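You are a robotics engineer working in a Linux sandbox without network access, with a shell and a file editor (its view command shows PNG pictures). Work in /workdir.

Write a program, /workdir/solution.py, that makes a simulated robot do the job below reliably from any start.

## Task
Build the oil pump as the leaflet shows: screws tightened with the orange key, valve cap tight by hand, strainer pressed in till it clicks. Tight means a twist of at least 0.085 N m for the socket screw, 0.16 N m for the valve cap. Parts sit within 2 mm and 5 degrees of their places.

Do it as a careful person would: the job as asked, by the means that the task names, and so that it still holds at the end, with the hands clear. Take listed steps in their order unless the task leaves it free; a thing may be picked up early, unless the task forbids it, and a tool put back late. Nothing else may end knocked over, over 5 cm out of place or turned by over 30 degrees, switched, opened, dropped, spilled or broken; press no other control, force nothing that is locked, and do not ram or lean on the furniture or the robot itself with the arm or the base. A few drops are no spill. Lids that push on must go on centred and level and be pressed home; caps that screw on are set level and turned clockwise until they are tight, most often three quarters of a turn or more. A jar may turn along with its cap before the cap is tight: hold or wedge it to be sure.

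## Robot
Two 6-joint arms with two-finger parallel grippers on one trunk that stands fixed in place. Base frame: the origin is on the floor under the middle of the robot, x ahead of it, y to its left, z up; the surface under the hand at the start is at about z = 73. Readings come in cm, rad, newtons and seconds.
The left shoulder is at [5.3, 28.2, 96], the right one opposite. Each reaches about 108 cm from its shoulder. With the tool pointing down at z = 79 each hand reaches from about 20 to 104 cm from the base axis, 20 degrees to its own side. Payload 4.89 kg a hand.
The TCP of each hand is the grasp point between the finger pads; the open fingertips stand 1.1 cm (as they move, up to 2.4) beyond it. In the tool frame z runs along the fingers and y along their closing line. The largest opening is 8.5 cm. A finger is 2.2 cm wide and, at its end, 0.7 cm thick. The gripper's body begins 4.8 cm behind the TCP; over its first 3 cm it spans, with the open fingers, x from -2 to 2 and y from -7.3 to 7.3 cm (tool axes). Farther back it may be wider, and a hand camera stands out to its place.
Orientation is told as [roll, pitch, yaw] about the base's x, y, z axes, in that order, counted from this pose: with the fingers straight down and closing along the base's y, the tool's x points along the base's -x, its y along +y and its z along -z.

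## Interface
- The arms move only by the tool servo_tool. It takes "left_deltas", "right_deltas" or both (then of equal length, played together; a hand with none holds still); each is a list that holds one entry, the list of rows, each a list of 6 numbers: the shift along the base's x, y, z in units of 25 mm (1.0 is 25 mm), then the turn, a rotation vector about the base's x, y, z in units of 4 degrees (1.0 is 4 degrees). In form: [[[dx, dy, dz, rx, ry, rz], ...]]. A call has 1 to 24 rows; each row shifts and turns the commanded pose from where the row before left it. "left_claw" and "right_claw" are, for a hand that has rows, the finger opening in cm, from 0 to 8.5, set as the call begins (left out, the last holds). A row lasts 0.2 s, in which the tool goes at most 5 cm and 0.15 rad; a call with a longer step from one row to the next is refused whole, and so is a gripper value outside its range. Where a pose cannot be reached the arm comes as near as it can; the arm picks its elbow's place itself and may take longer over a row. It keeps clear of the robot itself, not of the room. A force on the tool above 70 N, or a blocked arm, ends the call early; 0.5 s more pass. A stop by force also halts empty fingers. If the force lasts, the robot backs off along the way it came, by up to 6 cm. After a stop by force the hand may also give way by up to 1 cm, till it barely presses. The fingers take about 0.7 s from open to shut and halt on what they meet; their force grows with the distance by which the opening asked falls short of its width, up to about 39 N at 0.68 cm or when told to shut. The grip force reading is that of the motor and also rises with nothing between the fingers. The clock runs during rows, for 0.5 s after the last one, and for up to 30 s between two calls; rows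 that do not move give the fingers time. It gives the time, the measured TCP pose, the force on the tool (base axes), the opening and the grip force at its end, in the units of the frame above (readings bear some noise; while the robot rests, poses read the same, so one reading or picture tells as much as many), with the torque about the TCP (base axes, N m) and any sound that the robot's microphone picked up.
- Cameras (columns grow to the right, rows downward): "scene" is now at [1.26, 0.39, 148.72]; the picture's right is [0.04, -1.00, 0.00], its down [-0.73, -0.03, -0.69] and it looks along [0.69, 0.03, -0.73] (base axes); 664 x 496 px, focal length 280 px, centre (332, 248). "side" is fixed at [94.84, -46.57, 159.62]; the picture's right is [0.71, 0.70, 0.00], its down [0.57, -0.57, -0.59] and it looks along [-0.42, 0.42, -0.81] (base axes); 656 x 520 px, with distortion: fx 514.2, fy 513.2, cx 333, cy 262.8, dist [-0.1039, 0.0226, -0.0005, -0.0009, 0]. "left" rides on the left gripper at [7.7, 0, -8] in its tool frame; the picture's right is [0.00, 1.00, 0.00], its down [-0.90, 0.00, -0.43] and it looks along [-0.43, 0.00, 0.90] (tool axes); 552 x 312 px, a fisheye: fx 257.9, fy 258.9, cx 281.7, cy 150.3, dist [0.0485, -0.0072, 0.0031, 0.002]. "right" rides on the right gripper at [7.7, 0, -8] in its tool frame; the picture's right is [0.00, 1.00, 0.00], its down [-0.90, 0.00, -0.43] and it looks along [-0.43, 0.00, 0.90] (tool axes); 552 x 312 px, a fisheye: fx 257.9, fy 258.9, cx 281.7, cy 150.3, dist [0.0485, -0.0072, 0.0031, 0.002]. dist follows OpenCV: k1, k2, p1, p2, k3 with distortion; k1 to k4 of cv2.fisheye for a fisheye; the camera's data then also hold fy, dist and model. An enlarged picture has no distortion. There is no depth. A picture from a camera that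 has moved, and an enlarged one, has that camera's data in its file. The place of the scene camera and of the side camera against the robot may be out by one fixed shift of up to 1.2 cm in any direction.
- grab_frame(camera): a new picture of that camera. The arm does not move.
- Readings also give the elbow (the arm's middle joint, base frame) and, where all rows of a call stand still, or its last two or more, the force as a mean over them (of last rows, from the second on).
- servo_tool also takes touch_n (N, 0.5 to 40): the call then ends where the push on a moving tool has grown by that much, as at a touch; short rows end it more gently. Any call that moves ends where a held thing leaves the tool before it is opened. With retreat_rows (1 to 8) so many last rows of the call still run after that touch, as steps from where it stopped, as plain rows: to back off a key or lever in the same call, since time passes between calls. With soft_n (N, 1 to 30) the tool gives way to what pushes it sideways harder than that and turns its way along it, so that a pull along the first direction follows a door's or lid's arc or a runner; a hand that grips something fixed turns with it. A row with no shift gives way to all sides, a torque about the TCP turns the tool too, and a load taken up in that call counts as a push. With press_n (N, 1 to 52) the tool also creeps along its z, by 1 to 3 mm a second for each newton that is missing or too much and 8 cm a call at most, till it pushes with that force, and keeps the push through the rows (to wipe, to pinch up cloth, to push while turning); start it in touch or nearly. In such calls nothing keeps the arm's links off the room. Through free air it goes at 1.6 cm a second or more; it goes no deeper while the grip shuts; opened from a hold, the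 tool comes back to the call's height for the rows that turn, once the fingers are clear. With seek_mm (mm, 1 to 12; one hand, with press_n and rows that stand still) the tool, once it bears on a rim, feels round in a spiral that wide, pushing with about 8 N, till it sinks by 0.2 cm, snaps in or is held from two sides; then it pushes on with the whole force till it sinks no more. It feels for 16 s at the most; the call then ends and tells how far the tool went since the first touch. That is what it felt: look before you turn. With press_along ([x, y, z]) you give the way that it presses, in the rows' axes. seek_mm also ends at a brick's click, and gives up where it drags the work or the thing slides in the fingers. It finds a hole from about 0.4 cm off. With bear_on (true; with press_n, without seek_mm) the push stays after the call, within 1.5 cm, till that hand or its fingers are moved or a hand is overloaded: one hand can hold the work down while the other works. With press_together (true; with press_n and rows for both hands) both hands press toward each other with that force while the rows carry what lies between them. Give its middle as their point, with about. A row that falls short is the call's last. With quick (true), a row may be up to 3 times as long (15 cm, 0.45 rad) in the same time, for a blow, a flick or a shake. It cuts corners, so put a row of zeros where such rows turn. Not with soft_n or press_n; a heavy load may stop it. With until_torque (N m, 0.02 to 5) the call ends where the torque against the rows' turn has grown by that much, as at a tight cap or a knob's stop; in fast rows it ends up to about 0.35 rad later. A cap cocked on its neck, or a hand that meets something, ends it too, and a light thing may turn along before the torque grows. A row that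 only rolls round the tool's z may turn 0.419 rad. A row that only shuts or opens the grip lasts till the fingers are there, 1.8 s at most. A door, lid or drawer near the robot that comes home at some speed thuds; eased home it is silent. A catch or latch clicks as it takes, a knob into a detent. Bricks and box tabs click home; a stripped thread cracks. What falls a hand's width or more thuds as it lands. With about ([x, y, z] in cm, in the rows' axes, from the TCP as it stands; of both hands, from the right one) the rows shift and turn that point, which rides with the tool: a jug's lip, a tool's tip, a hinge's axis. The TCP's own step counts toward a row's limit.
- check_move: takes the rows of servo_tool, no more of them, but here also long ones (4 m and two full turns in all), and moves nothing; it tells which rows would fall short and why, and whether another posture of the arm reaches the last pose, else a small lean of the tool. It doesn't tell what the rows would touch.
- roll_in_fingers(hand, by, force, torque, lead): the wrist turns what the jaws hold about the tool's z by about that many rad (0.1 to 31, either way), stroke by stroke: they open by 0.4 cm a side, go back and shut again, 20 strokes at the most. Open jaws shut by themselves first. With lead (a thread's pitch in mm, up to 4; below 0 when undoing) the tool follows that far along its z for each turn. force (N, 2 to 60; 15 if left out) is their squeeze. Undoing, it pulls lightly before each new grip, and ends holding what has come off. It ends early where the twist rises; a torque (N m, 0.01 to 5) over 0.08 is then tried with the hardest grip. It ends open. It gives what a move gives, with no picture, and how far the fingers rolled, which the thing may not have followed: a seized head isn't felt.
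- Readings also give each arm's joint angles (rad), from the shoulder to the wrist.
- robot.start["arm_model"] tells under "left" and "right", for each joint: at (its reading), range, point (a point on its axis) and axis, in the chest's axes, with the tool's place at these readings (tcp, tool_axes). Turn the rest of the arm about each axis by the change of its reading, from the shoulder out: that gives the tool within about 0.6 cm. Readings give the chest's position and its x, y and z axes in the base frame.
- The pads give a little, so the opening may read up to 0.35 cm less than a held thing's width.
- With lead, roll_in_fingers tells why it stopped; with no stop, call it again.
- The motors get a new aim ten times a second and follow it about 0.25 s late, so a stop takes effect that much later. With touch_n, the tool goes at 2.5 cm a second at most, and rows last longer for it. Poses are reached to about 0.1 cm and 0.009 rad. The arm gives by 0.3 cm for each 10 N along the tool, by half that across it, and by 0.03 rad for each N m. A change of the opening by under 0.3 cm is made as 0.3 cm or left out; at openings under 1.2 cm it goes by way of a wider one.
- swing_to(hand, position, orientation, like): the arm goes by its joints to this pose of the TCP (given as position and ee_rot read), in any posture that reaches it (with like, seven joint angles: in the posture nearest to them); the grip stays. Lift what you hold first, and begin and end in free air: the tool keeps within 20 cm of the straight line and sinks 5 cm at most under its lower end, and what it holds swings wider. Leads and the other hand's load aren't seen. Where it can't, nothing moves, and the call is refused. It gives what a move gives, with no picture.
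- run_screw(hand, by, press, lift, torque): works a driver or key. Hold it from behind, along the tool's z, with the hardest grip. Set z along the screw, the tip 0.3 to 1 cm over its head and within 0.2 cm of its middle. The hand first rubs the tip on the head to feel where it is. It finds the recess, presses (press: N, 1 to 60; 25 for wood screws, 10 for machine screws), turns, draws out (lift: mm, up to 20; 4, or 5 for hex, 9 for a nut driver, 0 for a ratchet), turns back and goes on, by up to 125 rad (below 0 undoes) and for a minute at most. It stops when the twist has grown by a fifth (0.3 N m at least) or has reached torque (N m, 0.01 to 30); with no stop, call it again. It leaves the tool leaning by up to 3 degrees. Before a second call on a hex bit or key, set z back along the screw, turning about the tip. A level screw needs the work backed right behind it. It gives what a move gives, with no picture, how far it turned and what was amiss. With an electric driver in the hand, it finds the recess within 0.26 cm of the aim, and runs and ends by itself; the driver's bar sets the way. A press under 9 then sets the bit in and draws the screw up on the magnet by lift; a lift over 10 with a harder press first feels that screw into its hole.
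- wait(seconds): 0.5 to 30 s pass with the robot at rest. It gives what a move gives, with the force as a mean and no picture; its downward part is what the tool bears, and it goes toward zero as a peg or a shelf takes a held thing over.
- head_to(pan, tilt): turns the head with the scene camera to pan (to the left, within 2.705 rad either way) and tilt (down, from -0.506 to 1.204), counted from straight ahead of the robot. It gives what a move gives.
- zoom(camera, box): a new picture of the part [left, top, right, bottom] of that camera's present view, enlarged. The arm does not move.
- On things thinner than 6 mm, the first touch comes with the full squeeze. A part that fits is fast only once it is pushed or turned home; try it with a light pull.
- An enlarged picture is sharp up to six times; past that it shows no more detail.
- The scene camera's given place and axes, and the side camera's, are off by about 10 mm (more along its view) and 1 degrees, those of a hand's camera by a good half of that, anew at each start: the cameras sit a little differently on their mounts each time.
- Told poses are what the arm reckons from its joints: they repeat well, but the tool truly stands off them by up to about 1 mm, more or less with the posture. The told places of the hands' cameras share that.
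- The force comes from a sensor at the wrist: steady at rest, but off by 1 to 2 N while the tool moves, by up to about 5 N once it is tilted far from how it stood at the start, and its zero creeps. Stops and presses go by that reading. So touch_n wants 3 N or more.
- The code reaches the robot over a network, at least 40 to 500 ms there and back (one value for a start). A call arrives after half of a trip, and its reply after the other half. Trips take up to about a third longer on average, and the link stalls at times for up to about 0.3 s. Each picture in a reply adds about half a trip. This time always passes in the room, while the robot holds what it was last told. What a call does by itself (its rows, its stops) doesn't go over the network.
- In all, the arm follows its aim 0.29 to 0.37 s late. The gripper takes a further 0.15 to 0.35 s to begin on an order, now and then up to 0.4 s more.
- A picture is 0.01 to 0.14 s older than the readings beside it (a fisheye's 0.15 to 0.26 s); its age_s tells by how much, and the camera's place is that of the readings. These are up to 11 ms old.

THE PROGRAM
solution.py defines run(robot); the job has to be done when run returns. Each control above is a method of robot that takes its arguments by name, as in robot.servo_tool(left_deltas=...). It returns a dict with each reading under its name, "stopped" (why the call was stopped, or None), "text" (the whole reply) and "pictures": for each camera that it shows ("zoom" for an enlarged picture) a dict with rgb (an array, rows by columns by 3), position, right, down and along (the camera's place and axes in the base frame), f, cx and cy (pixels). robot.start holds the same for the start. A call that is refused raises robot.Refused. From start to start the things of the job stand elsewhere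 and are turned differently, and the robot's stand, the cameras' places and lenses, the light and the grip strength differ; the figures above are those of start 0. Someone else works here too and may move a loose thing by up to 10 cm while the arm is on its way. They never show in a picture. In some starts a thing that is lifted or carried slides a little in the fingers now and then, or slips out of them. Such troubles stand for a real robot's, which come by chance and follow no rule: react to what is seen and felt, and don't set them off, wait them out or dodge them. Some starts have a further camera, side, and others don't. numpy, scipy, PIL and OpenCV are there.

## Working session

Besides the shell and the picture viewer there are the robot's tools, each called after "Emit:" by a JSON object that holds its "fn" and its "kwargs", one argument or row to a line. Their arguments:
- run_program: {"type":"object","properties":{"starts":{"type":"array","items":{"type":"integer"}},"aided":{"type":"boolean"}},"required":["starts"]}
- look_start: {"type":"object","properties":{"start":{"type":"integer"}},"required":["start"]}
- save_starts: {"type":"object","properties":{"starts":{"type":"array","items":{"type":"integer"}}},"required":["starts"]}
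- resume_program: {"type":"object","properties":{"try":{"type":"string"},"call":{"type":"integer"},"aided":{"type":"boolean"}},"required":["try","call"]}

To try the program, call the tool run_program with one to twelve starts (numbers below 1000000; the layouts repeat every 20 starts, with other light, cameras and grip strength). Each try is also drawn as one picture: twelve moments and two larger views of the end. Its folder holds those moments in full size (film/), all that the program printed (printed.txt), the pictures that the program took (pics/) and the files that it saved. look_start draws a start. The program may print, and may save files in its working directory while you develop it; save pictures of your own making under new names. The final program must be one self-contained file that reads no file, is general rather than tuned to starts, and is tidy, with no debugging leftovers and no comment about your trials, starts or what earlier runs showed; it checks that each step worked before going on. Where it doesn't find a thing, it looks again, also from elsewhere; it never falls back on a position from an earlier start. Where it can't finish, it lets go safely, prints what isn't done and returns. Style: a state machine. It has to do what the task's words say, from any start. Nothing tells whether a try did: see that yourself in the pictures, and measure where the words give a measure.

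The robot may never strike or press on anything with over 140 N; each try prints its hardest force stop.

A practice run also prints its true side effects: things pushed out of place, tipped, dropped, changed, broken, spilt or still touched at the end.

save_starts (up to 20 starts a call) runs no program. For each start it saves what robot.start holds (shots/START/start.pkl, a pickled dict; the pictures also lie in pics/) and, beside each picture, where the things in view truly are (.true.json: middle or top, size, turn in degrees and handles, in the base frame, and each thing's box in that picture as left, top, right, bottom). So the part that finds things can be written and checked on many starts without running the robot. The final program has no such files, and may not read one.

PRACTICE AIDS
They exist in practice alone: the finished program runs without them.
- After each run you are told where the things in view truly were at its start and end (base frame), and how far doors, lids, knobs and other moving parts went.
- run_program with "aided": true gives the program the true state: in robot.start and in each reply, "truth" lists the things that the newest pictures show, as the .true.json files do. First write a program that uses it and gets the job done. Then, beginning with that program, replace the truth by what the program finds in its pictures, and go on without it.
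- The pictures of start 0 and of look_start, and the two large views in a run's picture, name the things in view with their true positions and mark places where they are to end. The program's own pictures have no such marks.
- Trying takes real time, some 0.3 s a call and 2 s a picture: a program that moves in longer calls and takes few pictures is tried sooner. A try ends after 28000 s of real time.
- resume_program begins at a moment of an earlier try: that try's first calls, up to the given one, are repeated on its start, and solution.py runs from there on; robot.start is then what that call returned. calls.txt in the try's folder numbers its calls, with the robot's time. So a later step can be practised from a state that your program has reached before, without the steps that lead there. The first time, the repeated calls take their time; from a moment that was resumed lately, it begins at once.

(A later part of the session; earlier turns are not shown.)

```bash
cd /workdir; cat src/g_grips* src/h_finder*
```

```text
# --------------------------------------------------------------------- grips

class Kind:
    """A kind of part.

    count: how many there are. sure: the evidence from which it counts as seen.
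    blob: the stuff and radius by which it shows from afar, and how far its middle may be from there.
    top: the width, and the height of the fingertips on it, for a grip along its axis.
    flank: the width, the lower and upper end of the stretch, and its distance from the axis, for a grip
    from the side that leaves the top to the other hand. twin: a turn after which it looks the same.
    """

    def __init__(self, name, shape, count, sure, blob, top, flank, twin=None):
        self.name, self.shape, self.count, self.sure = name, shape, count, sure
        self.blob, self.top, self.flank, self.twin = blob, top, flank, twin

    def twins(self, body):
        if self.twin is None:
            return [body]
        return [body, body.at(body.T @ turned(pose(), np.pi * self.twin, self.shape.middle))]


KINDS = {kind.name: kind for kind in (
    Kind('long gear', LONG_GEAR, 1, 0.6, ('grey', 1.6, 1.9), (1.2, 4.2), (3.4, 1.1, 2.9, 0)),
    Kind('short gear', SHORT_GEAR, 1, 0.56, ('grey', 1.6, 1.6), (1.2, 2.85), (3.4, 1.1, 2.45, 0)),
    Kind('plunger', PLUNGER, 1, 0.6, ('steel', 0.6, 1.4), (0.6, 3.35), (1.2, 0.1, 1.8, 0)),
    Kind('spring', SPRING, 1, 0.8, ('red', 0.7, 1.1), (1.06, 2.1), (1.06, 0.0, 1.8, 0), twin=X),
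    Kind('cap', CAP, 1, 0.7, ('brass', 1.5, 1.3), (3.0, 1.3), (3.0, 0.0, 1.05, 0)),
    Kind('strainer', STRAINER, 1, 0.54, ('grey', 1.9, 1.7), (4.2, 2.65), (2.0, 1.2, 2.25, 0)),
    Kind('cover', COVER, 1, 0.75, ('green', 3.2, 2.5), (5.6, 0.12), (5.6, 0.0, 1.0, 2.5)),
    Kind('pin', PIN, 2, 0.72, ('brass', 0.55, 0.85), (0.8, 1.5), (0.8, 0.1, 1.2, 0), twin=X),
    Kind('screw', SCREW, 3, 0.65, ('black', 0.55, 0.8), (1.0, 1.36), (0.58, 0.08, 1.1, 0)),
    Kind('key', KEY, 1, 0.75, ('orange', 1.5, 5.2), (1.6, 7.4), (0.54, 4.2, 6.8, 0), twin=Z))}
LOOKALIKES = {'long gear': 'short gear', 'short gear': 'long gear'}


class Style(enum.Enum):
    TOP = 'along its axis, fit for setting it in'
    FLANK = 'from the side, fit for handing it over'
    ROUGH = 'anyhow, fit only for laying it elsewhere'


class Grip(collections.namedtuple('Grip', 'style body G width opening worth deeper', defaults=(0, 0))):
    """A way to take a body.

    G is the tool's pose in the body's frame, and opening the width to come with. The fingertips go on
    by deeper if the surface under the body lets them.
    """

    @property
    def T(self):
        return self.body.T @ self.G

    def flipped(self):
        return self._replace(G=self.G @ np.diag([-1.0, -1.0, 1.0, 1.0]))


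def pinch(width, point, ahead, closing, depth=0.0, across=0.0):
    """The tool pose at which a point lies between the pads, so deep behind their ends and so far off their middle."""
    axes = np.column_stack([np.cross(closing, ahead), closing, ahead])
    return pose(axes, point - axes @ (across, 0, fingertip(width) - depth))


def sideways(slant, roll):
    """The ways ahead and of closing for a hand that comes at an upright axis from the side."""
    return -bearing(roll, np.pi - slant), bearing(roll - np.pi / 2)


def top_grips(kind, body):
    width, tips = kind.top
    if body.axis[2] > 0.4:
        spins = spread(0, np.pi, 0.17) if kind.shape.round else [np.pi / 2]
        asides = (0, -1.7, 1.7) if kind.shape is COVER else [0]
        for spin, aside, short in itertools.product(spins, asides, (0, 0.15, 0.3)):
            G = pinch(width, np.array([aside, 0, tips + short]), -Z, bearing(spin))
            yield G, width, -3 * short - 0.3 * abs(aside), 0


def flank_grips(kind, body):
    width, low, limit, aside = kind.flank
    least_depth, full_depth = (0.4, 1.2) if kind.shape is KEY else (0, 0.7)
    up = body.T[2, :3]
    rolls = (0, np.pi) if aside else np.arctan2(up[1], up[0]) + np.linspace(0, 2 * np.pi, 28, endpoint=False)
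    for slant, depth in itertools.product(np.radians([90, 101, 112, 78, 62, 45]), (1.0, 0.6, 0.44, 0.32, 0.22)):
        height = limit - depth * (np.cos(slant) + np.sin(slant)) + min(0, (1.3 + depth) * np.cos(slant))
        G = pinch(width, np.array([aside, 0, height]), *sideways(slant, 0), depth, depth - PAD_HALF_WIDTH)
        line = apply(inv(G), grid([aside], [0], spread(low, limit, 0.05))[0, 0])
        held = 0.05 * np.sum((np.abs(line[:, 0]) < PAD_HALF_WIDTH - 0.05) & (line[:, 2] < fingertip(width) - 0.1))
        worth = min(held, 1) + 1.5 * min(depth, 0.3 + 0.2 * width) - 0.6 * abs(slant - np.pi / 2)
        for roll in rolls:
            rolled = pose(rot(roll * Z)) @ G
            lean = angle(rolled[:3, 2], -up)
            if held > 0.4 and lean < 1.15 and depth > least_depth:
                yield rolled, width, worth - 0.3 * lean, max(full_depth - depth, 0) * (slant > 1.3)


def rough_grips(kind, body):
    spots = [(x, 0, 9.4) for x in (-2.4, 2.4)] if kind.shape is KEY else [kind.shape.middle]
    flat = np.arctan2(body.axis[1], body.axis[0]) if kind.shape.round else heading(body.T)
    for spot, turn in itertools.product(apply(body.T, spots), np.linspace(0, np.pi, 12, endpoint=False)):
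        closing, points = bearing(flat + turn), apply(body.T, kind.shape.surface(0.2)) - spot
        between = points[np.abs(points @ np.cross(closing, Z)) < PAD_HALF_WIDTH + 0.9] @ closing
        low, high = between.min(), between.max()
        if high - low < FULL_OPEN - 1.2:
            for lean, depth, across in itertools.product((0, -0.3, 0.3, -0.6, 0.6, -0.85, 0.85), (0.8, 0.45, 0.3, 0.15),
                                                         (0, -0.5, 0.5, -0.85, 0.85)):
                T = pinch(high - low, spot + closing * (low + high) / 2, rot(lean * closing) @ -Z, closing, depth, across)
                askew = abs(np.sin(2 * turn)) + 0.3 * abs(np.cos(turn))
                worth = 2 * min(depth, 0.5) - 0.5 * abs(across) - 0.3 * abs(lean) - 0.6 * askew
                yield inv(body.T) @ T, high - low, worth, max(0.6 - depth, 0)


def ranked_grips(bench, arm, name, kind, style, clutter, tried):
    """The grips of one style for which the fingertips have room, the best first."""
    source = {Style.TOP: top_grips, Style.FLANK: flank_grips, Style.ROUGH: rough_grips}[style]
    grips = [Grip(style, body, G, width, width + play, worth - cost, deeper)
             for body in kind.twins(bench.things[name]) for G, width, worth, deeper in source(kind, body)
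             for play, cost in ((1.2, 0), (0.6, 0.3))]

    def ends(opening, back=0.0):
        return np.array([apply(grip.T, finger_ends(round(opening(grip), 2)) - back * Z) for grip in grips])

    def room(opening, back=0.0):
        return bench.clearance(ends(opening, back), [name], 1.0).min(1)

    for test in (lambda: room(lambda grip: grip.width) - 0.02,
                 lambda: room(lambda grip: grip.opening) - 0.02,
                 lambda: bench.things[name].distance(ends(lambda grip: grip.width + 0.25)).min(1)):
        grips = grips and list(itertools.compress(grips, test() > 0))
    if not grips:
        return []
    scores = (3 * np.minimum(room(lambda grip: grip.opening, 0.25), 0.3)
              + 1.5 * np.minimum(room(lambda grip: grip.opening, 0.6), 0.6))
    for index, grip in enumerate(grips):
        T = grip.T
        x, y, z = apply(inv(T), clutter).T
        caught = (np.abs(x) < PAD_HALF_WIDTH + 0.1) & (np.abs(y) < grip.opening / 2 + 0.8) & (z < fingertip(grip.width) + 0.25)
        repeats = sum(abs(T[:3, 1] @ other[:3, 1]) > 0.99 and T[:3, 2] @ other[:3, 2] > 0.99 for other in tried)
        scores[index] += grip.worth - min(0.1 * caught.sum(), 1.5) - 0.7 * repeats - 0.1 * abs(np.sin(arm.spin(T)))
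    return [grips[index] for index in np.argsort(-scores)]


def feasible(bench, arm, name, grip, destination=None):
    """Whether the whole arm has room for a grip, and for bringing the part to its destination with it."""
    def room(back, opening):
        return bench.room(arm, grip.T @ shift(z=-back), opening, [name], alone=True)

    points, radii = hand_balls(round(grip.width + 0.25, 1))
    return (room(0, grip.opening) > 0 and room(0, grip.width) > 0 and room(1.5, grip.opening) > 0.1
            and bench.room(arm, grip.T @ shift(z=-STANDOFF), grip.opening, alone=True) > 0.1
            and bench.room_between(arm, grip.T @ shift(z=-STANDOFF), bench.other(arm).home, grip.opening) > 2
            and (grip.body.distance(apply(grip.T, points)) - radii).min() > -0.05
            and (destination is None or bench.room(arm, destination @ grip.G, grip.opening, alone=True) > -0.3))


# ------------------------------------------------------------- finding parts

Sighting = collections.namedtuple('Sighting', 'name evidence views clutter')


LEVELS = TABLE_TOP + np.array([0, BOARD_TOP, PLATE_TOP])


def squared(body):
    """The body, turned by the least angle onto one of its ends, or the key onto one of its flat sides."""
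    axis = max([body.axis, body.T[:3, 1]] if body.shape is KEY else [body.axis], key=lambda axis: abs(axis[2]))
    up = np.copysign(1, axis[2]) * Z
    return body.at(turned(body.T, unit(np.cross(axis, up)) * angle(axis, up), body.middle))


def settled(body):
    """The body, set square and on the surface under it where it is so within the error of the pictures."""
    if turn_between(squared(body).T, body.T) * body.shape.reach < 0.11:
        body = squared(body)
    gap = min(body.bottom - LEVELS, key=lambda gap: abs(gap + 0.1))
    return body.at(moved(body.T, -gap * Z)) if -0.35 < gap < 0.15 or body.bottom < TABLE_TOP else body


def resting(body, views, blockers):
    """The best fit of a body that rests square on one of the surfaces, as (evidence, body)."""
    body, aside = squared(body), (0, -0.2, 0.2) if body.shape is KEY else [0]
    guesses = [body.at(moved(body.T, (x, y, level - 0.08 - body.bottom)))
               for level, x, y in itertools.product(LEVELS, aside, aside) if abs(level - body.bottom) < 1]
    return best_fit(guesses, views, 0.13 * min(body.shape.reach, 4), blockers, give=(1, 1, 0.01, 1e-4, 1e-4, 0.5))


class Finder:
    """Keeps track of the loose parts, and searches for those that are not where they were."""

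    def __init__(self, bench):
        self.bench, self.loose, self.serial = bench, {}, itertools.count(1)
        self.last_places, self.decoys = {}, []

    def note(self, kind, body):
        name = f'{kind.name} {next(self.serial)}'
        self.loose[name], self.bench.things[name] = kind, body
        return name

    def forget(self, name):
        self.last_places[self.loose.pop(name)] = self.bench.things.pop(name).middle

    def known(self, kind):
        return [name for name, other in self.loose.items() if other is kind]

    def blockers(self, point, without=()):
        """What may hide a part at this point."""
        return self.bench.around(point, 15, [*without, 'table', 'gear board', 'cover board'])

    def vacant(self, body):
        """Whether nothing else is known to be where the body is."""
        return self.bench.clearance(body.middle[None] + 0.4 * Z, ['table'])[0] > 0.12 and self.beside_pump(body)

    def beside_pump(self, body):
        """Whether the body keeps out of the pump's foot, which has no openings."""
        points = apply(body.T, body.shape.surface(0.2))
        return self.bench.things['pump'].distance(points[points[:, 2] < TABLE_TOP + 1.7]).min(initial=0) > -0.45

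    def spot(self, kind, views, on_pump=False):
        """What looks like this kind of part in enlarged pictures, as (evidence, body), the best first."""
        things = self.bench.things
        area = things['table'].shape.solids[0]
        known = [things[name] for name in [*self.loose, *self.bench.fitted, 'post', 'leaflet'] if name in things]
        known += [raised(things[name]) for name in ('pump', 'gear board', 'cover board')]
        if on_pump:
            x, y, _ = things['pump'].middle
            area = Block((x - 9, x + 9), (y - 9, y + 9), (TABLE_TOP, TABLE_TOP + FACE))
            known = [body for body in known if body.shape.round]
        stuff, radius, span = kind.blob
        found = []
        for centre in blobs(views, stuff, radius, area, known, 5 if radius > 1 else 7 + 2 * kind.count):
            evidence, body = recognise(kind.shape, views, centre, span, area.high[2])
            if body and evidence > 0.65 * kind.sure and self.vacant(body):
                found.append((evidence, body))
            if sum(evidence > kind.sure + 0.25 for evidence, _ in found) >= kind.count:
                break
        return sorted(found, key=lambda pair: -pair[0])

    def take_stock(self, views, names):
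        """Notes the parts of these kinds: the large ones first, and the clearest of those first."""
        for large in (True, False):
            kinds = [KINDS[name] for name in names if (KINDS[name].blob[1] > 1) == large]
            found = [(evidence - kind.sure, kind, body) for kind in kinds for evidence, body in self.spot(kind, views)]
            for margin, kind, body in sorted(found, key=lambda trio: -trio[0]):
                if margin > -0.12 and len(self.known(kind)) < kind.count and self.vacant(body):
                    self.note(kind, settled(body))

    def clutter(self, body, views):
        """Points on the table round a body where something unknown lies, such as a lead."""
        line = np.arange(-4, 4, 0.15)
        points = grid(body.middle[0] + line, body.middle[1] + line, [TABLE_TOP + 0.25]).reshape(-1, 3)
        points = points[self.bench.clearance(points, ['table'], 1.0) > 0.3]
        if not len(points):
            return points
        blockers = self.bench.around(body.middle, 10, ['table'])
        shown = np.array([view.shows(points, blockers) for view in views])
        mat = np.array([view.sample(view.likeness('mat'), view.project(points)[None])[0] for view in views])
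        return points[shown.any(0) & ((shown * mat).max(0) < 0.3)]

    def examine(self, name):
        """Looks closely at a noted part and notes its exact pose; returns what was seen, or None."""
        bench, kind, guess = self.bench, self.loose[name], self.bench.things[name]
        arms = bench.arms_for(guess.middle)
        views = next(filter(None, (bench.close_looks(arm, guess, guess.shape.reach + 2.5) for arm in arms)), None)
        if views is None:
            return None
        blockers, ground = self.blockers(guess.middle, [name]), max(TABLE_TOP, guess.bottom - 0.9)
        evidence, body = recognise(kind.shape, views, guess.middle, 0.4 * kind.shape.reach + 0.4, ground, blockers, [guess])
        if body is None or not self.beside_pump(body):
            return None
        body = min(kind.twins(body), key=lambda twin: angle(twin.axis, Z) + 0.1 * turn_between(twin.T, guess.T))
        if turn_between(squared(body).T, body.T) < 0.5:
            steady, square = resting(body, views, blockers)
            if steady > max(evidence - 0.12, 0):
                evidence, body = max(evidence, steady), square
        if kind.name in LOOKALIKES:
            other = KINDS[LOOKALIKES[kind.name]]
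            better, instead = recognise(other.shape, views, body.middle, 1.6, ground, blockers)
            if better > max(evidence + 0.04, other.sure) and not self.known(other):
                self.note(other, settled(instead))
                return None
        bench.things[name] = body = settled(body)
        return Sighting(name, evidence, views, self.clutter(body, views))

    def candidates(self, kind, offset):
        """Names of what may be a part of this kind: the noted ones, then whatever fresh surveys show."""
        bench = self.bench
        yield from self.known(kind)
        last = self.last_places.get(kind, bench.middle)
        sectors = [bench.middle + (x, y, 0) for x, y in ((0, 26), (0, -26), (-18, 0), (-16, 40), (-16, -42))]
        for centre in [last + 2 * X, *sorted(sectors, key=lambda sector: np.linalg.norm(sector - last))]:
            _, views = bench.survey(bench.arms_for(centre)[0], centre + offset)
            found = self.spot(kind, views) if views else []
            if views and np.linalg.norm(centre - bench.things['pump'].middle) < 14:
                found = sorted(found + self.spot(kind, views, on_pump=True), key=lambda pair: -pair[0])
            found = [body for _, body in found
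                     if not any(other is kind and np.linalg.norm(place - body.middle) < 0.8 for other, place in self.decoys)]
            del views
            for body in found[:2]:
                if self.vacant(body):
                    yield self.note(kind, settled(body))

    def find(self, kind):
        """A sighting of a part of this kind; a doubtful one will do only if two searches show nothing better."""
        doubtful = []
        for offset in ((0, 0, 0), (7, -8, 0)):
            for name in self.candidates(kind, offset):
                before = self.bench.things[name]
                sighting = self.examine(name)
                if sighting and sighting.evidence > kind.sure:
                    return sighting
                if sighting:
                    doubtful.append((sighting.evidence, self.bench.things[name]))
                self.decoys.append((kind, before.middle))
                self.forget(name)
            self.decoys.clear()
        evidence, body = max(doubtful, key=lambda pair: pair[0], default=(0, None))
        sighting = evidence > 0.8 * kind.sure and self.examine(self.note(kind, body))
        if not sighting:
            raise NotFound(f'no {kind.name} is to be seen')
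        return sighting

    def postpone(self, name):
        """Puts a part last among those of its kind."""
        self.loose[name] = self.loose.pop(name)
```

```bash
cd /workdir; cat src/i_hands* src/j_fitter*
```

```text
# ------------------------------------------------------------ handling parts

class Hands:
    """Takes, passes, measures and puts down parts."""

    def __init__(self, bench):
        self.bench = bench

    def meeting_place(self, forward, height):
        """A point over the free strip in front of the boards."""
        x, y, _ = self.bench.middle
        return np.array([max(x - 26 + forward, 40), y / 2, height])

    def close_on(self, arm, grip):
        """Shuts the fingers; the part becomes the arm's load if it is as wide as it should be."""
        least = max(grip.width - (1.0 if grip.style is Style.ROUGH else 0.3), 0.2)
        for asked in [grip.width - 1.3] * (grip.width > 2.5) + [0]:
            width = arm.grip(asked)
            if not least < width < grip.width + 0.22:
                arm.grip(max(grip.opening, width + 0.6))
                raise Setback(f'the fingers shut to {width:.2f} cm instead of {grip.width:.2f} cm')
        x, _, z = apply(inv(arm.pose), grip.T[:3, 3])
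        arm.load, arm.load_width = grip.body.at(shift(x, 0, z) @ inv(grip.G)), width

    def take(self, arm, grip, views, blockers, wary):
        """Grips a part, after a last look at it."""
        bench, body = self.bench, grip.body
        bench.rest(bench.other(arm))
        bench.travel(arm, grip.T @ shift(z=-STANDOFF), grip.opening)
        view = arm.close_view(body.middle, 1.5 * body.shape.reach)
        turn = 0.04 / body.shape.reach
        body, _ = fit(body, [view, view, *views], 0.18, blockers, give=(0.2, 0.2, 0.01, turn, turn, turn))
        if wary and fit(body, [view], 0.08, blockers)[1] < 0.2:
            raise Setback('the part is no longer where it was')
        grip = grip._replace(body=body)
        if (bench.creep(arm, grip.T @ shift(z=-0.4), 5) > 0.2
                or bench.creep(arm, grip.T @ shift(z=grip.deeper), 3, 0.08) > grip.deeper + 0.35):
            raise Setback('the fingers met something on their way to the part')
        self.close_on(arm, grip)

    def lift(self, arm):
        way = unit(Z - arm.pose[:3, 2])
        if self.bench.creep(arm, moved(arm.pose, (2 + 0.6 * arm.load.shape.reach) * way), 12) > 1:
            raise Setback('the part does not come free')

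    def let_go(self, arm, back=4.0):
        """Opens the fingers and draws them off; returns the part as it was left."""
        part, arm.load = arm.held, None
        wanted = max(arm.opening, 0.4)
        play = max((0.6, 1.0, 1.4), key=lambda play: min(self.bench.room(arm, arm.pose, wanted + play), 0.2) + 0.01 * play)
        arm.grip(max(wanted + play, 1.3))
        self.bench.creep(arm, arm.pose @ shift(z=-back), 10)
        return part

    def lay_down(self, arm):
        """Puts the load on a free place of the table; returns it as it lies."""
        bench, part = self.bench, arm.held
        ring = arc(0, 0, TABLE_TOP + 0.5, 2 + part.shape.reach, 1.0)[0]
        places = [self.meeting_place(x, TABLE_TOP) + y * Y for x in (5, 1) for y in range(-20, 21, 5)]
        places.sort(key=lambda place: np.linalg.norm(place - self.meeting_place(3, TABLE_TOP)) - 4 * min(
            bench.clearance(np.vstack([ring, ring * (0, 0, 1)]) + place * (1, 1, 0), ['table'], 5.0).min(), 5))
        bench.rest(bench.other(arm))
        starts = [arm.pose] * (angle(arm.pose[:3, 2], -Z) < 0.7) + [arm.posed(arm.pose[:3, 3])]
        for start, place, turn in itertools.product(starts, places[:8], (0, 0.7, -0.7, 1.5, -1.5)):
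            middle = apply(start, arm.load.middle)
            T = moved(turned(start, turn * Z, middle), place - middle)
            T = moved(T, (TABLE_TOP - bench.lowest(arm, T)) * Z)
            if bench.room(arm, moved(T, 1.5 * Z)) > 1.2:
                bench.travel(arm, moved(T, 1.5 * Z))
                bench.creep(arm, moved(T, -0.8 * Z), 4, 0.2)
                return self.let_go(arm)
        raise Setback('there is no free place to lay the part down')

    def sight_load(self, holder, groups, aside):
        """The load however it has slid, as (evidence, body) for each group of pictures in the tool frame.

        The groups agree on one place, together with the holder's own camera. aside is how far the
        pictures may be off along the line on which the fingers close.
        """
        fingers, groups = [holder.fingers.at(pose())], [*groups, [holder.load_view(holder)]]
        offsets = (0, -0.5, 0.5)
        guesses = [holder.slid_load(*slide) for slide in itertools.product(offsets, (*offsets, 1.0), (0, -1, 1))]
        guesses += [holder.slid_load(tilts=tilts) for tilts in (-4, -3, -2, 2, 3, 4)] + [holder.slid_load(z=1.6)]

        def look(starts, views, slack):
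            return best_fit(starts, views, slack, fingers, give=(0.8 * slack, aside, 0.8 * slack, 0.01, 0.4 * slack, 0.01))

        candidates = [holder.load, *filter(None, (look(guesses, views, 0.33)[1] for views in groups))]
        rounds = [[look([candidate], views, 0.18) for views in groups] for candidate in candidates]
        return max(rounds, key=lambda found: sum(len(views) * evidence for views, (evidence, _) in zip(groups, found)))[:-1]

    def measure(self, holder):
        """Shows the load to the other hand's camera from two opposite sides, and notes how it sits."""
        bench, watcher = self.bench, self.bench.other(holder)
        place = self.meeting_place(0, CRUISE + holder.load.shape.middle[2])
        for azimuth, pitch in itertools.product((1.1, 0.8, 1.4, 0.5), (0.65, 0.85)):
            way = bearing(-watcher.sign * azimuth)
            post = bench.facing(watcher, place, 28, frame(way * np.cos(pitch) - Z * np.sin(pitch), -Z))
            shows = [pose(axes, place - axes @ holder.load.middle)
                     for axes in (frame(-Z, sign * np.cross(way, Z)) for sign in (-1, 1))]
            if (bench.room(watcher, post, alone=True) > 1.5
                    and all(bench.room(holder, T, alone=True) > 1.5 and bench.room_between(holder, T, post) > 2.5 for T in shows)):
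                break
        else:
            raise Setback('the hands cannot face each other')
        bench.rest(watcher)
        groups = []
        for T in sorted(shows, key=lambda T: -abs(holder.spin(T))):
            bench.travel(holder, T, low=bool(groups))
            if not groups:
                bench.travel(watcher, post, FULL_OPEN)
            groups.append([watcher.load_view(holder)])
        bench.rest(watcher)
        (worse, a), (better, b) = sorted(self.sight_load(holder, groups, 0.02), key=lambda pair: pair[0])
        if better < 0.3:
            raise Setback('the part cannot be made out in the hand')
        holder.load = b.at(halfway(a.T, b.T)) if worse > 0.3 else b

    def receiving_grips(self, taker, giver, kind, part, giver_T):
        """The ways for the other hand to take a held part by its top, as (cost, grip)."""
        width, tips = kind.top
        across = giver_T[:3, 1] @ part.T[:3, :3]
        square = np.arctan2(across[1], across[0]) if kind.shape.round else np.pi / 2
        quarters = range(0, 4, 1 if kind.shape.round else 2)
        shorts = (0, 0.2, 0.9) if kind.shape is KEY else (0, 0.2)
        for quarter, (play, cost), short in itertools.product(quarters, ((1.1, 0), (0.6, 0.3)), shorts):
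            G = pinch(width, (tips + short) * Z, -Z, bearing(square + quarter * np.pi / 2))
            grip = Grip(Style.TOP, part, G, width, width + play)
            if all(self.bench.room(taker, grip.T @ shift(z=-back), grip.opening, alone=True) > 1.5 for back in (0, 10)):
                between = self.bench.room_between(taker, grip.T, giver_T, grip.opening)
                if between > 0.04:
                    yield cost + 3 * short + 0.5 * (quarter % 2) + 0.05 * abs(taker.spin(grip.T)) - 2 * min(between, 0.25), grip

    def meeting_pose(self, giver, kind):
        """The tool pose at which the giver best holds its load out to the other hand."""
        taker, load, plans = self.bench.other(giver), giver.load, []
        for (forward, rise), azimuth, lean, twist in itertools.product(
                ((2, 7), (0, 12), (-4, 17), (12, 17)), (1.57, 1.25, 1.0), (0.8, 0.6, 1.0, 1.2), (0, 0.3, -0.3)):
            along = bearing(-giver.sign * azimuth, np.pi - lean)
            for camera in (-1, 1):
                axes = frame(along, camera * Z) @ rot(twist * Z)
                T = pose(axes, self.meeting_place(forward, TABLE_TOP + rise) - axes @ load.middle)
                if (axes @ load.axis)[2] > 0.2 and all(
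                        self.bench.room(giver, T @ shift(z=-back), alone=True) > 1.5 for back in (0, 7)):
                    effort = 0.03 * rise + abs(twist) + 0.3 * abs(azimuth - 1.57) + abs(lean - 0.8)
                    plans += [(effort + cost, T) for cost, _ in self.receiving_grips(taker, giver, kind, load.at(T @ load.T), T)]
            if len(plans) > 20:
                break
        if not plans:
            raise NoWay('the hands cannot meet')
        return min(plans, key=lambda plan: plan[0])[1]

    def hand_over(self, giver, kind):
        """Passes a part, held by its flank, to the other hand, which takes it by its top."""
        bench, taker = self.bench, self.bench.other(giver)

        def best_grip(part):
            options = list(self.receiving_grips(taker, giver, kind, part, giver.pose))
            if not options:
                raise Setback('the part leaves the other hand no room')
            return min(options, key=lambda pair: pair[0])[1]

        bench.rest(taker)
        bench.travel(giver, self.meeting_pose(giver, kind))
        grip, views = best_grip(giver.held), []
        bench.set_opening(taker, max(grip.opening, 4))
        middle, up = giver.held.middle, unit(giver.held.axis - 0.6 * giver.pose[:3, 2])
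        posts = [bench.vantage(taker, middle, [up * np.cos(off) + side * np.sin(off) for off in (0.9, 0.7, 0.5)], grip.T)
                 for side in (-giver.pose[:3, 1], giver.pose[:3, 1])]
        for T in (*posts, grip.T @ shift(-1, 0, -9)):
            with contextlib.suppress(NoWay):
                if T is not None:
                    bench.travel(taker, T, low=bool(views))
                    views.append(taker.load_view(giver))
        (evidence, load), = self.sight_load(giver, [views], 0.15) if len(views) > 1 else [(0, None)]
        if evidence < 0.3:
            raise Setback('the part cannot be made out in the hand')
        grip = best_grip(load.at(giver.pose @ load.T))
        bench.travel(taker, grip.T @ shift(z=-STANDOFF), grip.opening, low=True)
        last = taker.load_view(giver)
        load, _ = fit(load, [*views, last, last], 0.1, [giver.fingers.at(pose())], give=(0.1, 0.2, 0.2, 0.01, 0.03, 0.01))
        part = load.at(giver.pose @ load.T)
        grip = grip._replace(body=part)
        if bench.creep(taker, grip.T, 4, 0.3) > 0.25:
            raise Setback('the hands met before the part was between the fingers')
        self.close_on(taker, grip)
        self.let_go(giver, 5.0)
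        bench.rest(giver)


# ------------------------------------------------------------- fitting parts

SCREW_TORQUE = 0.16
CAP_TORQUE = 0.24
CAP_PITCH_MM = 1.5
GEAR_PITCH = 2 * np.pi / 10


class Way(enum.Enum):
    SLIDE = 'slides home'
    MESH = 'slides home once its teeth mesh'
    DRIVE = 'tightens a screw'
    SCREW_ON = 'is screwed on by hand'
    CLICK = 'is pressed till it clicks'


class Step(collections.namedtuple('Step', 'title kind way base at mouth rest home push')):
    """One step of the leaflet.

    at is the place on the base. The heights over the table are those of the part's lower end: where it
    first meets the base, where it rests when lowered, and where it ends. push is the force that seats it.
    """

    @property
    def turns_freely(self):
        return self.kind.shape.round or self.way is Way.DRIVE


STOW_KEY = Step('key back in its post', KINDS['key'], Way.SLIDE, 'post', (0, 0), 4.9, BOARD_TOP, BOARD_TOP, 0)
STEPS = (
    Step('long gear', KINDS['long gear'], Way.MESH, 'pump', GEAR_SEATS[0], FACE, 2.0, 2.0, 6),
    Step('short gear', KINDS['short gear'], Way.MESH, 'pump', GEAR_SEATS[1], FACE, 2.0, 2.0, 6),
    *(Step(f'pin {n}', KINDS['pin'], Way.SLIDE, 'pump', at, FACE, 3.6, 3.6, 12) for n, at in enumerate(PIN_HOLES, 1)),
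    Step('cover', KINDS['cover'], Way.SLIDE, 'pump', (0, 0), 8.4, FACE, FACE, 12),
    *(Step(f'screw {n}', KINDS['screw'], Way.SLIDE, 'pump', at, 5.4, 4.55, 4.55, 0) for n, at in enumerate(SCREW_HOLES, 1)),
    *(Step(f'screw {n} tight', KINDS['key'], Way.DRIVE, 'pump', at, 6.5, 5.65, 5.65, 10) for n, at in enumerate(SCREW_HOLES, 1)),
    STOW_KEY,
    Step('plunger', KINDS['plunger'], Way.SLIDE, 'pump', VALVE, 6.0, 2.8, 2.8, 0),
    Step('spring', KINDS['spring'], Way.SLIDE, 'pump', VALVE, 7.2, 4.2, 4.2, 0),
    Step('valve cap', KINDS['cap'], Way.SCREW_ON, 'pump', VALVE, 7.4, 5.8, 5.25, 8),
    Step('strainer', KINDS['strainer'], Way.CLICK, 'pump', INLET, 5.6, 5.45, 4.4, 0))


class Fitter:
    """Brings a held part to its place, fits it there and checks it."""

    def __init__(self, bench):
        self.bench, self.link = bench, bench.link
        self.turned, self.hops = collections.Counter(), itertools.count(1)

    def place(self, step, height, yaw=0.0):
        """The step's part, upright over its place."""
        return Body(step.kind.shape, self.bench.things[step.base].T @ pose(rot(yaw * Z), (*step.at, height)))

    def offset(self, step, part):
        """Where a part's lower end is, counted from the table under its place."""
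        return apply(inv(self.place(step, 0).T), part.T[:3, 3])

    def entered(self, step, part):
        x, y, z = self.offset(step, part)
        return step.way is not Way.DRIVE and np.hypot(x, y) < 0.3 and z < step.mouth - 0.4 and part.axis[2] > 0.99

    def within_reach(self, arm, step):
        """Whether the arm can bring the step's part to where it ends."""
        step = STOW_KEY if step.way is Way.DRIVE else step
        over = apply(self.place(step, CRUISE - TABLE_TOP).T, (step.kind.top[1] + 4) * Z)
        return arm.links(arm.posed(over)) is not None

    def fitted_parts(self):
        return [self.bench.things[name] for name in self.bench.fitted]

    def look_at_base(self, arm, step, blockers):
        """Corrects where the pump or the post stands; tells whether it was seen."""
        base = self.bench.things[step.base]
        view = arm.close_view(base.middle, 9 if step.base == 'pump' else 4)
        seen, agree = fit(base, [view], 0.3, blockers + self.fitted_parts(), give=(0.3, 0.3, 0.01, 1e-4, 1e-4, 0.02))
        if agree < (0.45 if step.base == 'pump' else 0.3):
            return False
        self.bench.place(step.base, seen)
        return True

    def look_at_load(self, arm, step):
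        """Corrects how the load sits by the hand's own camera; returns by how far, or infinity if it has slid more.

        Of the key this camera sees the handle alone, which tells of a slide but not where the tip is.
        """
        view, turn = arm.load_view(arm), 0.05 / arm.load.shape.reach

        def look(slides):
            return best_fit([arm.slid_load(*slide) for slide in slides], [view], 0.25,
                            give=(0.2, 0.05, 0.08, 0.3 * turn, turn, 0.01), about=(step.kind.top[1] + 0.4) * Z)

        evidence, seen = look([(0, 0, 0)])
        better, _ = look([(0, 0.4, 0), (0, 0.8, 0), (0, -0.4, 0), (0.5, 0, 0), (-0.5, 0, 0), (0, 0, 1), (0, 0, -1)])
        if evidence < max(0.3, better - 0.22):
            return np.inf
        change = float(np.linalg.norm((seen.T - arm.load.T)[:3, 3]))
        if seen.shape is KEY:
            return 0.5 * change
        arm.load = seen
        return change

    def offer(self, arm, step, tolerance):
        """Holds the load just over its place; tells whether it sat in the fingers as it was taken to."""
        bench = self.bench

        def tool(height, yaw):
            return self.place(step, height, yaw).T @ inv(arm.load.T)

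        def worth(yaw):
            T = tool(step.rest, yaw)
            return min(bench.room(arm, T, arm.opening + 1, loaded=False, alone=True), 1) - 0.15 * abs(arm.spin(T))

        yaw = max(spread(0, 2 * np.pi, 0.18) if step.turns_freely else [0], key=worth)
        if worth(yaw) == -np.inf and step.kind.twin is not None:
            yaw = np.pi
        bench.rest(bench.other(arm))
        bench.travel(arm, tool(max(step.mouth + 1.5, CRUISE - TABLE_TOP + 0.5), yaw))
        for height in (step.mouth + 0.7, step.mouth + 0.5):
            if not self.look_at_base(arm, step, [arm.held]):
                raise BaseMoved(f'the {step.base} is not where it was')
            if self.look_at_load(arm, step) > tolerance:
                return False
            if bench.creep(arm, tool(height, yaw), 5) > 0.3:
                raise Setback('the part met something over its place')
        return True

    def push(self, arm, force, rows=3):
        self.link.play({arm: []}, rest=rows, press_n=force)

    def seek(self, arm):
        self.link.play({arm: []}, rest=3, press_n=8, seek_mm=3)

    def sinks(self, arm, step):
        """Lowers the load till it touches; tells whether it has come down to where it should rest."""
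        above = self.offset(step, arm.held)[2] - step.rest
        self.bench.creep(arm, moved(arm.pose, -max(above + 0.25, 0.1) * Z), 4, 0.1)
        return self.offset(step, arm.held)[2] < step.rest + 0.35

    def hop(self, arm, start):
        """Lifts a gear off what it has met, and turns and shifts it a little from the start, each time differently."""
        count = next(self.hops)
        turn = ((0.382 * count + 0.5) % 1 - 0.5) * GEAR_PITCH
        self.bench.creep(arm, moved(arm.pose, 0.4 * Z), 10)
        self.bench.creep(arm, moved(start @ pose(rot(turn * Z)), 0.1 * bearing(2.0 * count) + (arm.pose - start)[2, 3] * Z), 10)

    def lower(self, arm, step):
        """Lowers the load into its place, feeling for the way in. A gear whose teeth are in may be left to settle."""
        hop, seek = functools.partial(self.hop, arm, arm.pose), functools.partial(self.seek, arm)
        for remedy in [hop, hop, hop, seek] * 2 + [None] if step.way is Way.MESH else [seek, seek, None]:
            if self.sinks(arm, step) or step.way is Way.MESH and self.offset(step, arm.held)[2] < step.rest + 1.15:
                return
            if not remedy:
                raise Setback('the part does not go in')
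            remedy()

    def drive(self, arm, step):
        """Turns a screw for a while and draws the key out; tells whether the screw is tight."""
        reply = self.link.call('run_screw', hand=arm.side, by=45, press=step.push, lift=5, torque=SCREW_TORQUE)
        self.turned[step] += reply.get('turned', 0)
        stopped, depth = reply['stopped'] or '', self.offset(step, arm.held)[2]
        if self.bench.creep(arm, arm.pose @ shift(z=-1.6), 10, 0.3) > 0.5:
            raise Setback('the key sticks in the screw')
        if ('twist' in stopped or 'torque' in stopped) and (self.turned[step] > 24 or depth < step.home + 0.2):
            return True
        if stopped or reply.get('turned', 0) < 2:
            raise Setback(f'the screw did not turn on: {stopped}')
        return False

    def screw_on(self, arm, step):
        """Turns the cap till it is tight; one that binds early is undone again."""
        def roll(by):
            return self.link.call('roll_in_fingers', hand=arm.side, by=by, force=15, torque=CAP_TORQUE,
                                  lead=np.sign(by) * CAP_PITCH_MM)

        for _ in range(4):
            reply = roll(16)
            self.turned[step] += reply.get('fingers rolled', 0)
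            if reply['stopped']:
                break
        if 'twist' not in (reply['stopped'] or ''):
            raise Setback('the cap does not get tight')
        if self.turned[step] < 10:
            roll(-self.turned.pop(step) - 4)
            raise Setback('the cap binds on its thread')

    def press_in(self, arm, step, clicks):
        """Pushes ever harder till one more click is heard than so many; tells whether it was."""
        def on_the_rim():
            return self.link.clicks == clicks and self.offset(step, arm.held)[2] > step.home + 0.7

        self.push(arm, 12, 5)
        if on_the_rim():
            self.seek(arm)
        for force in (19, 25):
            if self.link.clicks == clicks:
                self.push(arm, force, 5)
        if on_the_rim():
            raise Setback('the part does not go in')
        return self.link.clicks > clicks

    def press_on(self, arm, step, clicks):
        """Pushes on the part's top with shut fingers."""
        top = apply(self.place(step, step.rest).T, step.kind.shape.high[2] * Z)
        T = pose(arm.pose[:3, :3], top + fingertip(0) * Z)
        self.bench.creep(arm, moved(T, 1.5 * Z), 5)
        arm.grip(0)
        self.bench.creep(arm, moved(T, -1.5 * Z), 4, 0.2)
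        for force in (25, 33, 42):
            if self.link.clicks == clicks:
                self.push(arm, force, 5)
        self.bench.creep(arm, moved(T, 4 * Z), 40)
        arm.grip(FULL_OPEN)
        return self.link.clicks > clicks

    def inspect(self, step, views):
        """The part as the pictures show it at or over its place; returns (evidence, body)."""
        guesses = [self.place(step, step.home + rise) for rise in (0, 0.5, 1.0, 1.6)]
        blockers = [self.bench.things[step.base], *self.fitted_parts()]
        return best_fit(guesses, views, 0.25, blockers, give=(0.05, 0.05, 0.3, 0.02, 0.02, 0.02))

    def at_home(self, step, part):
        x, y, z = self.offset(step, part)
        return np.hypot(x, y) < 0.25 and abs(z - step.home) < 0.3
```

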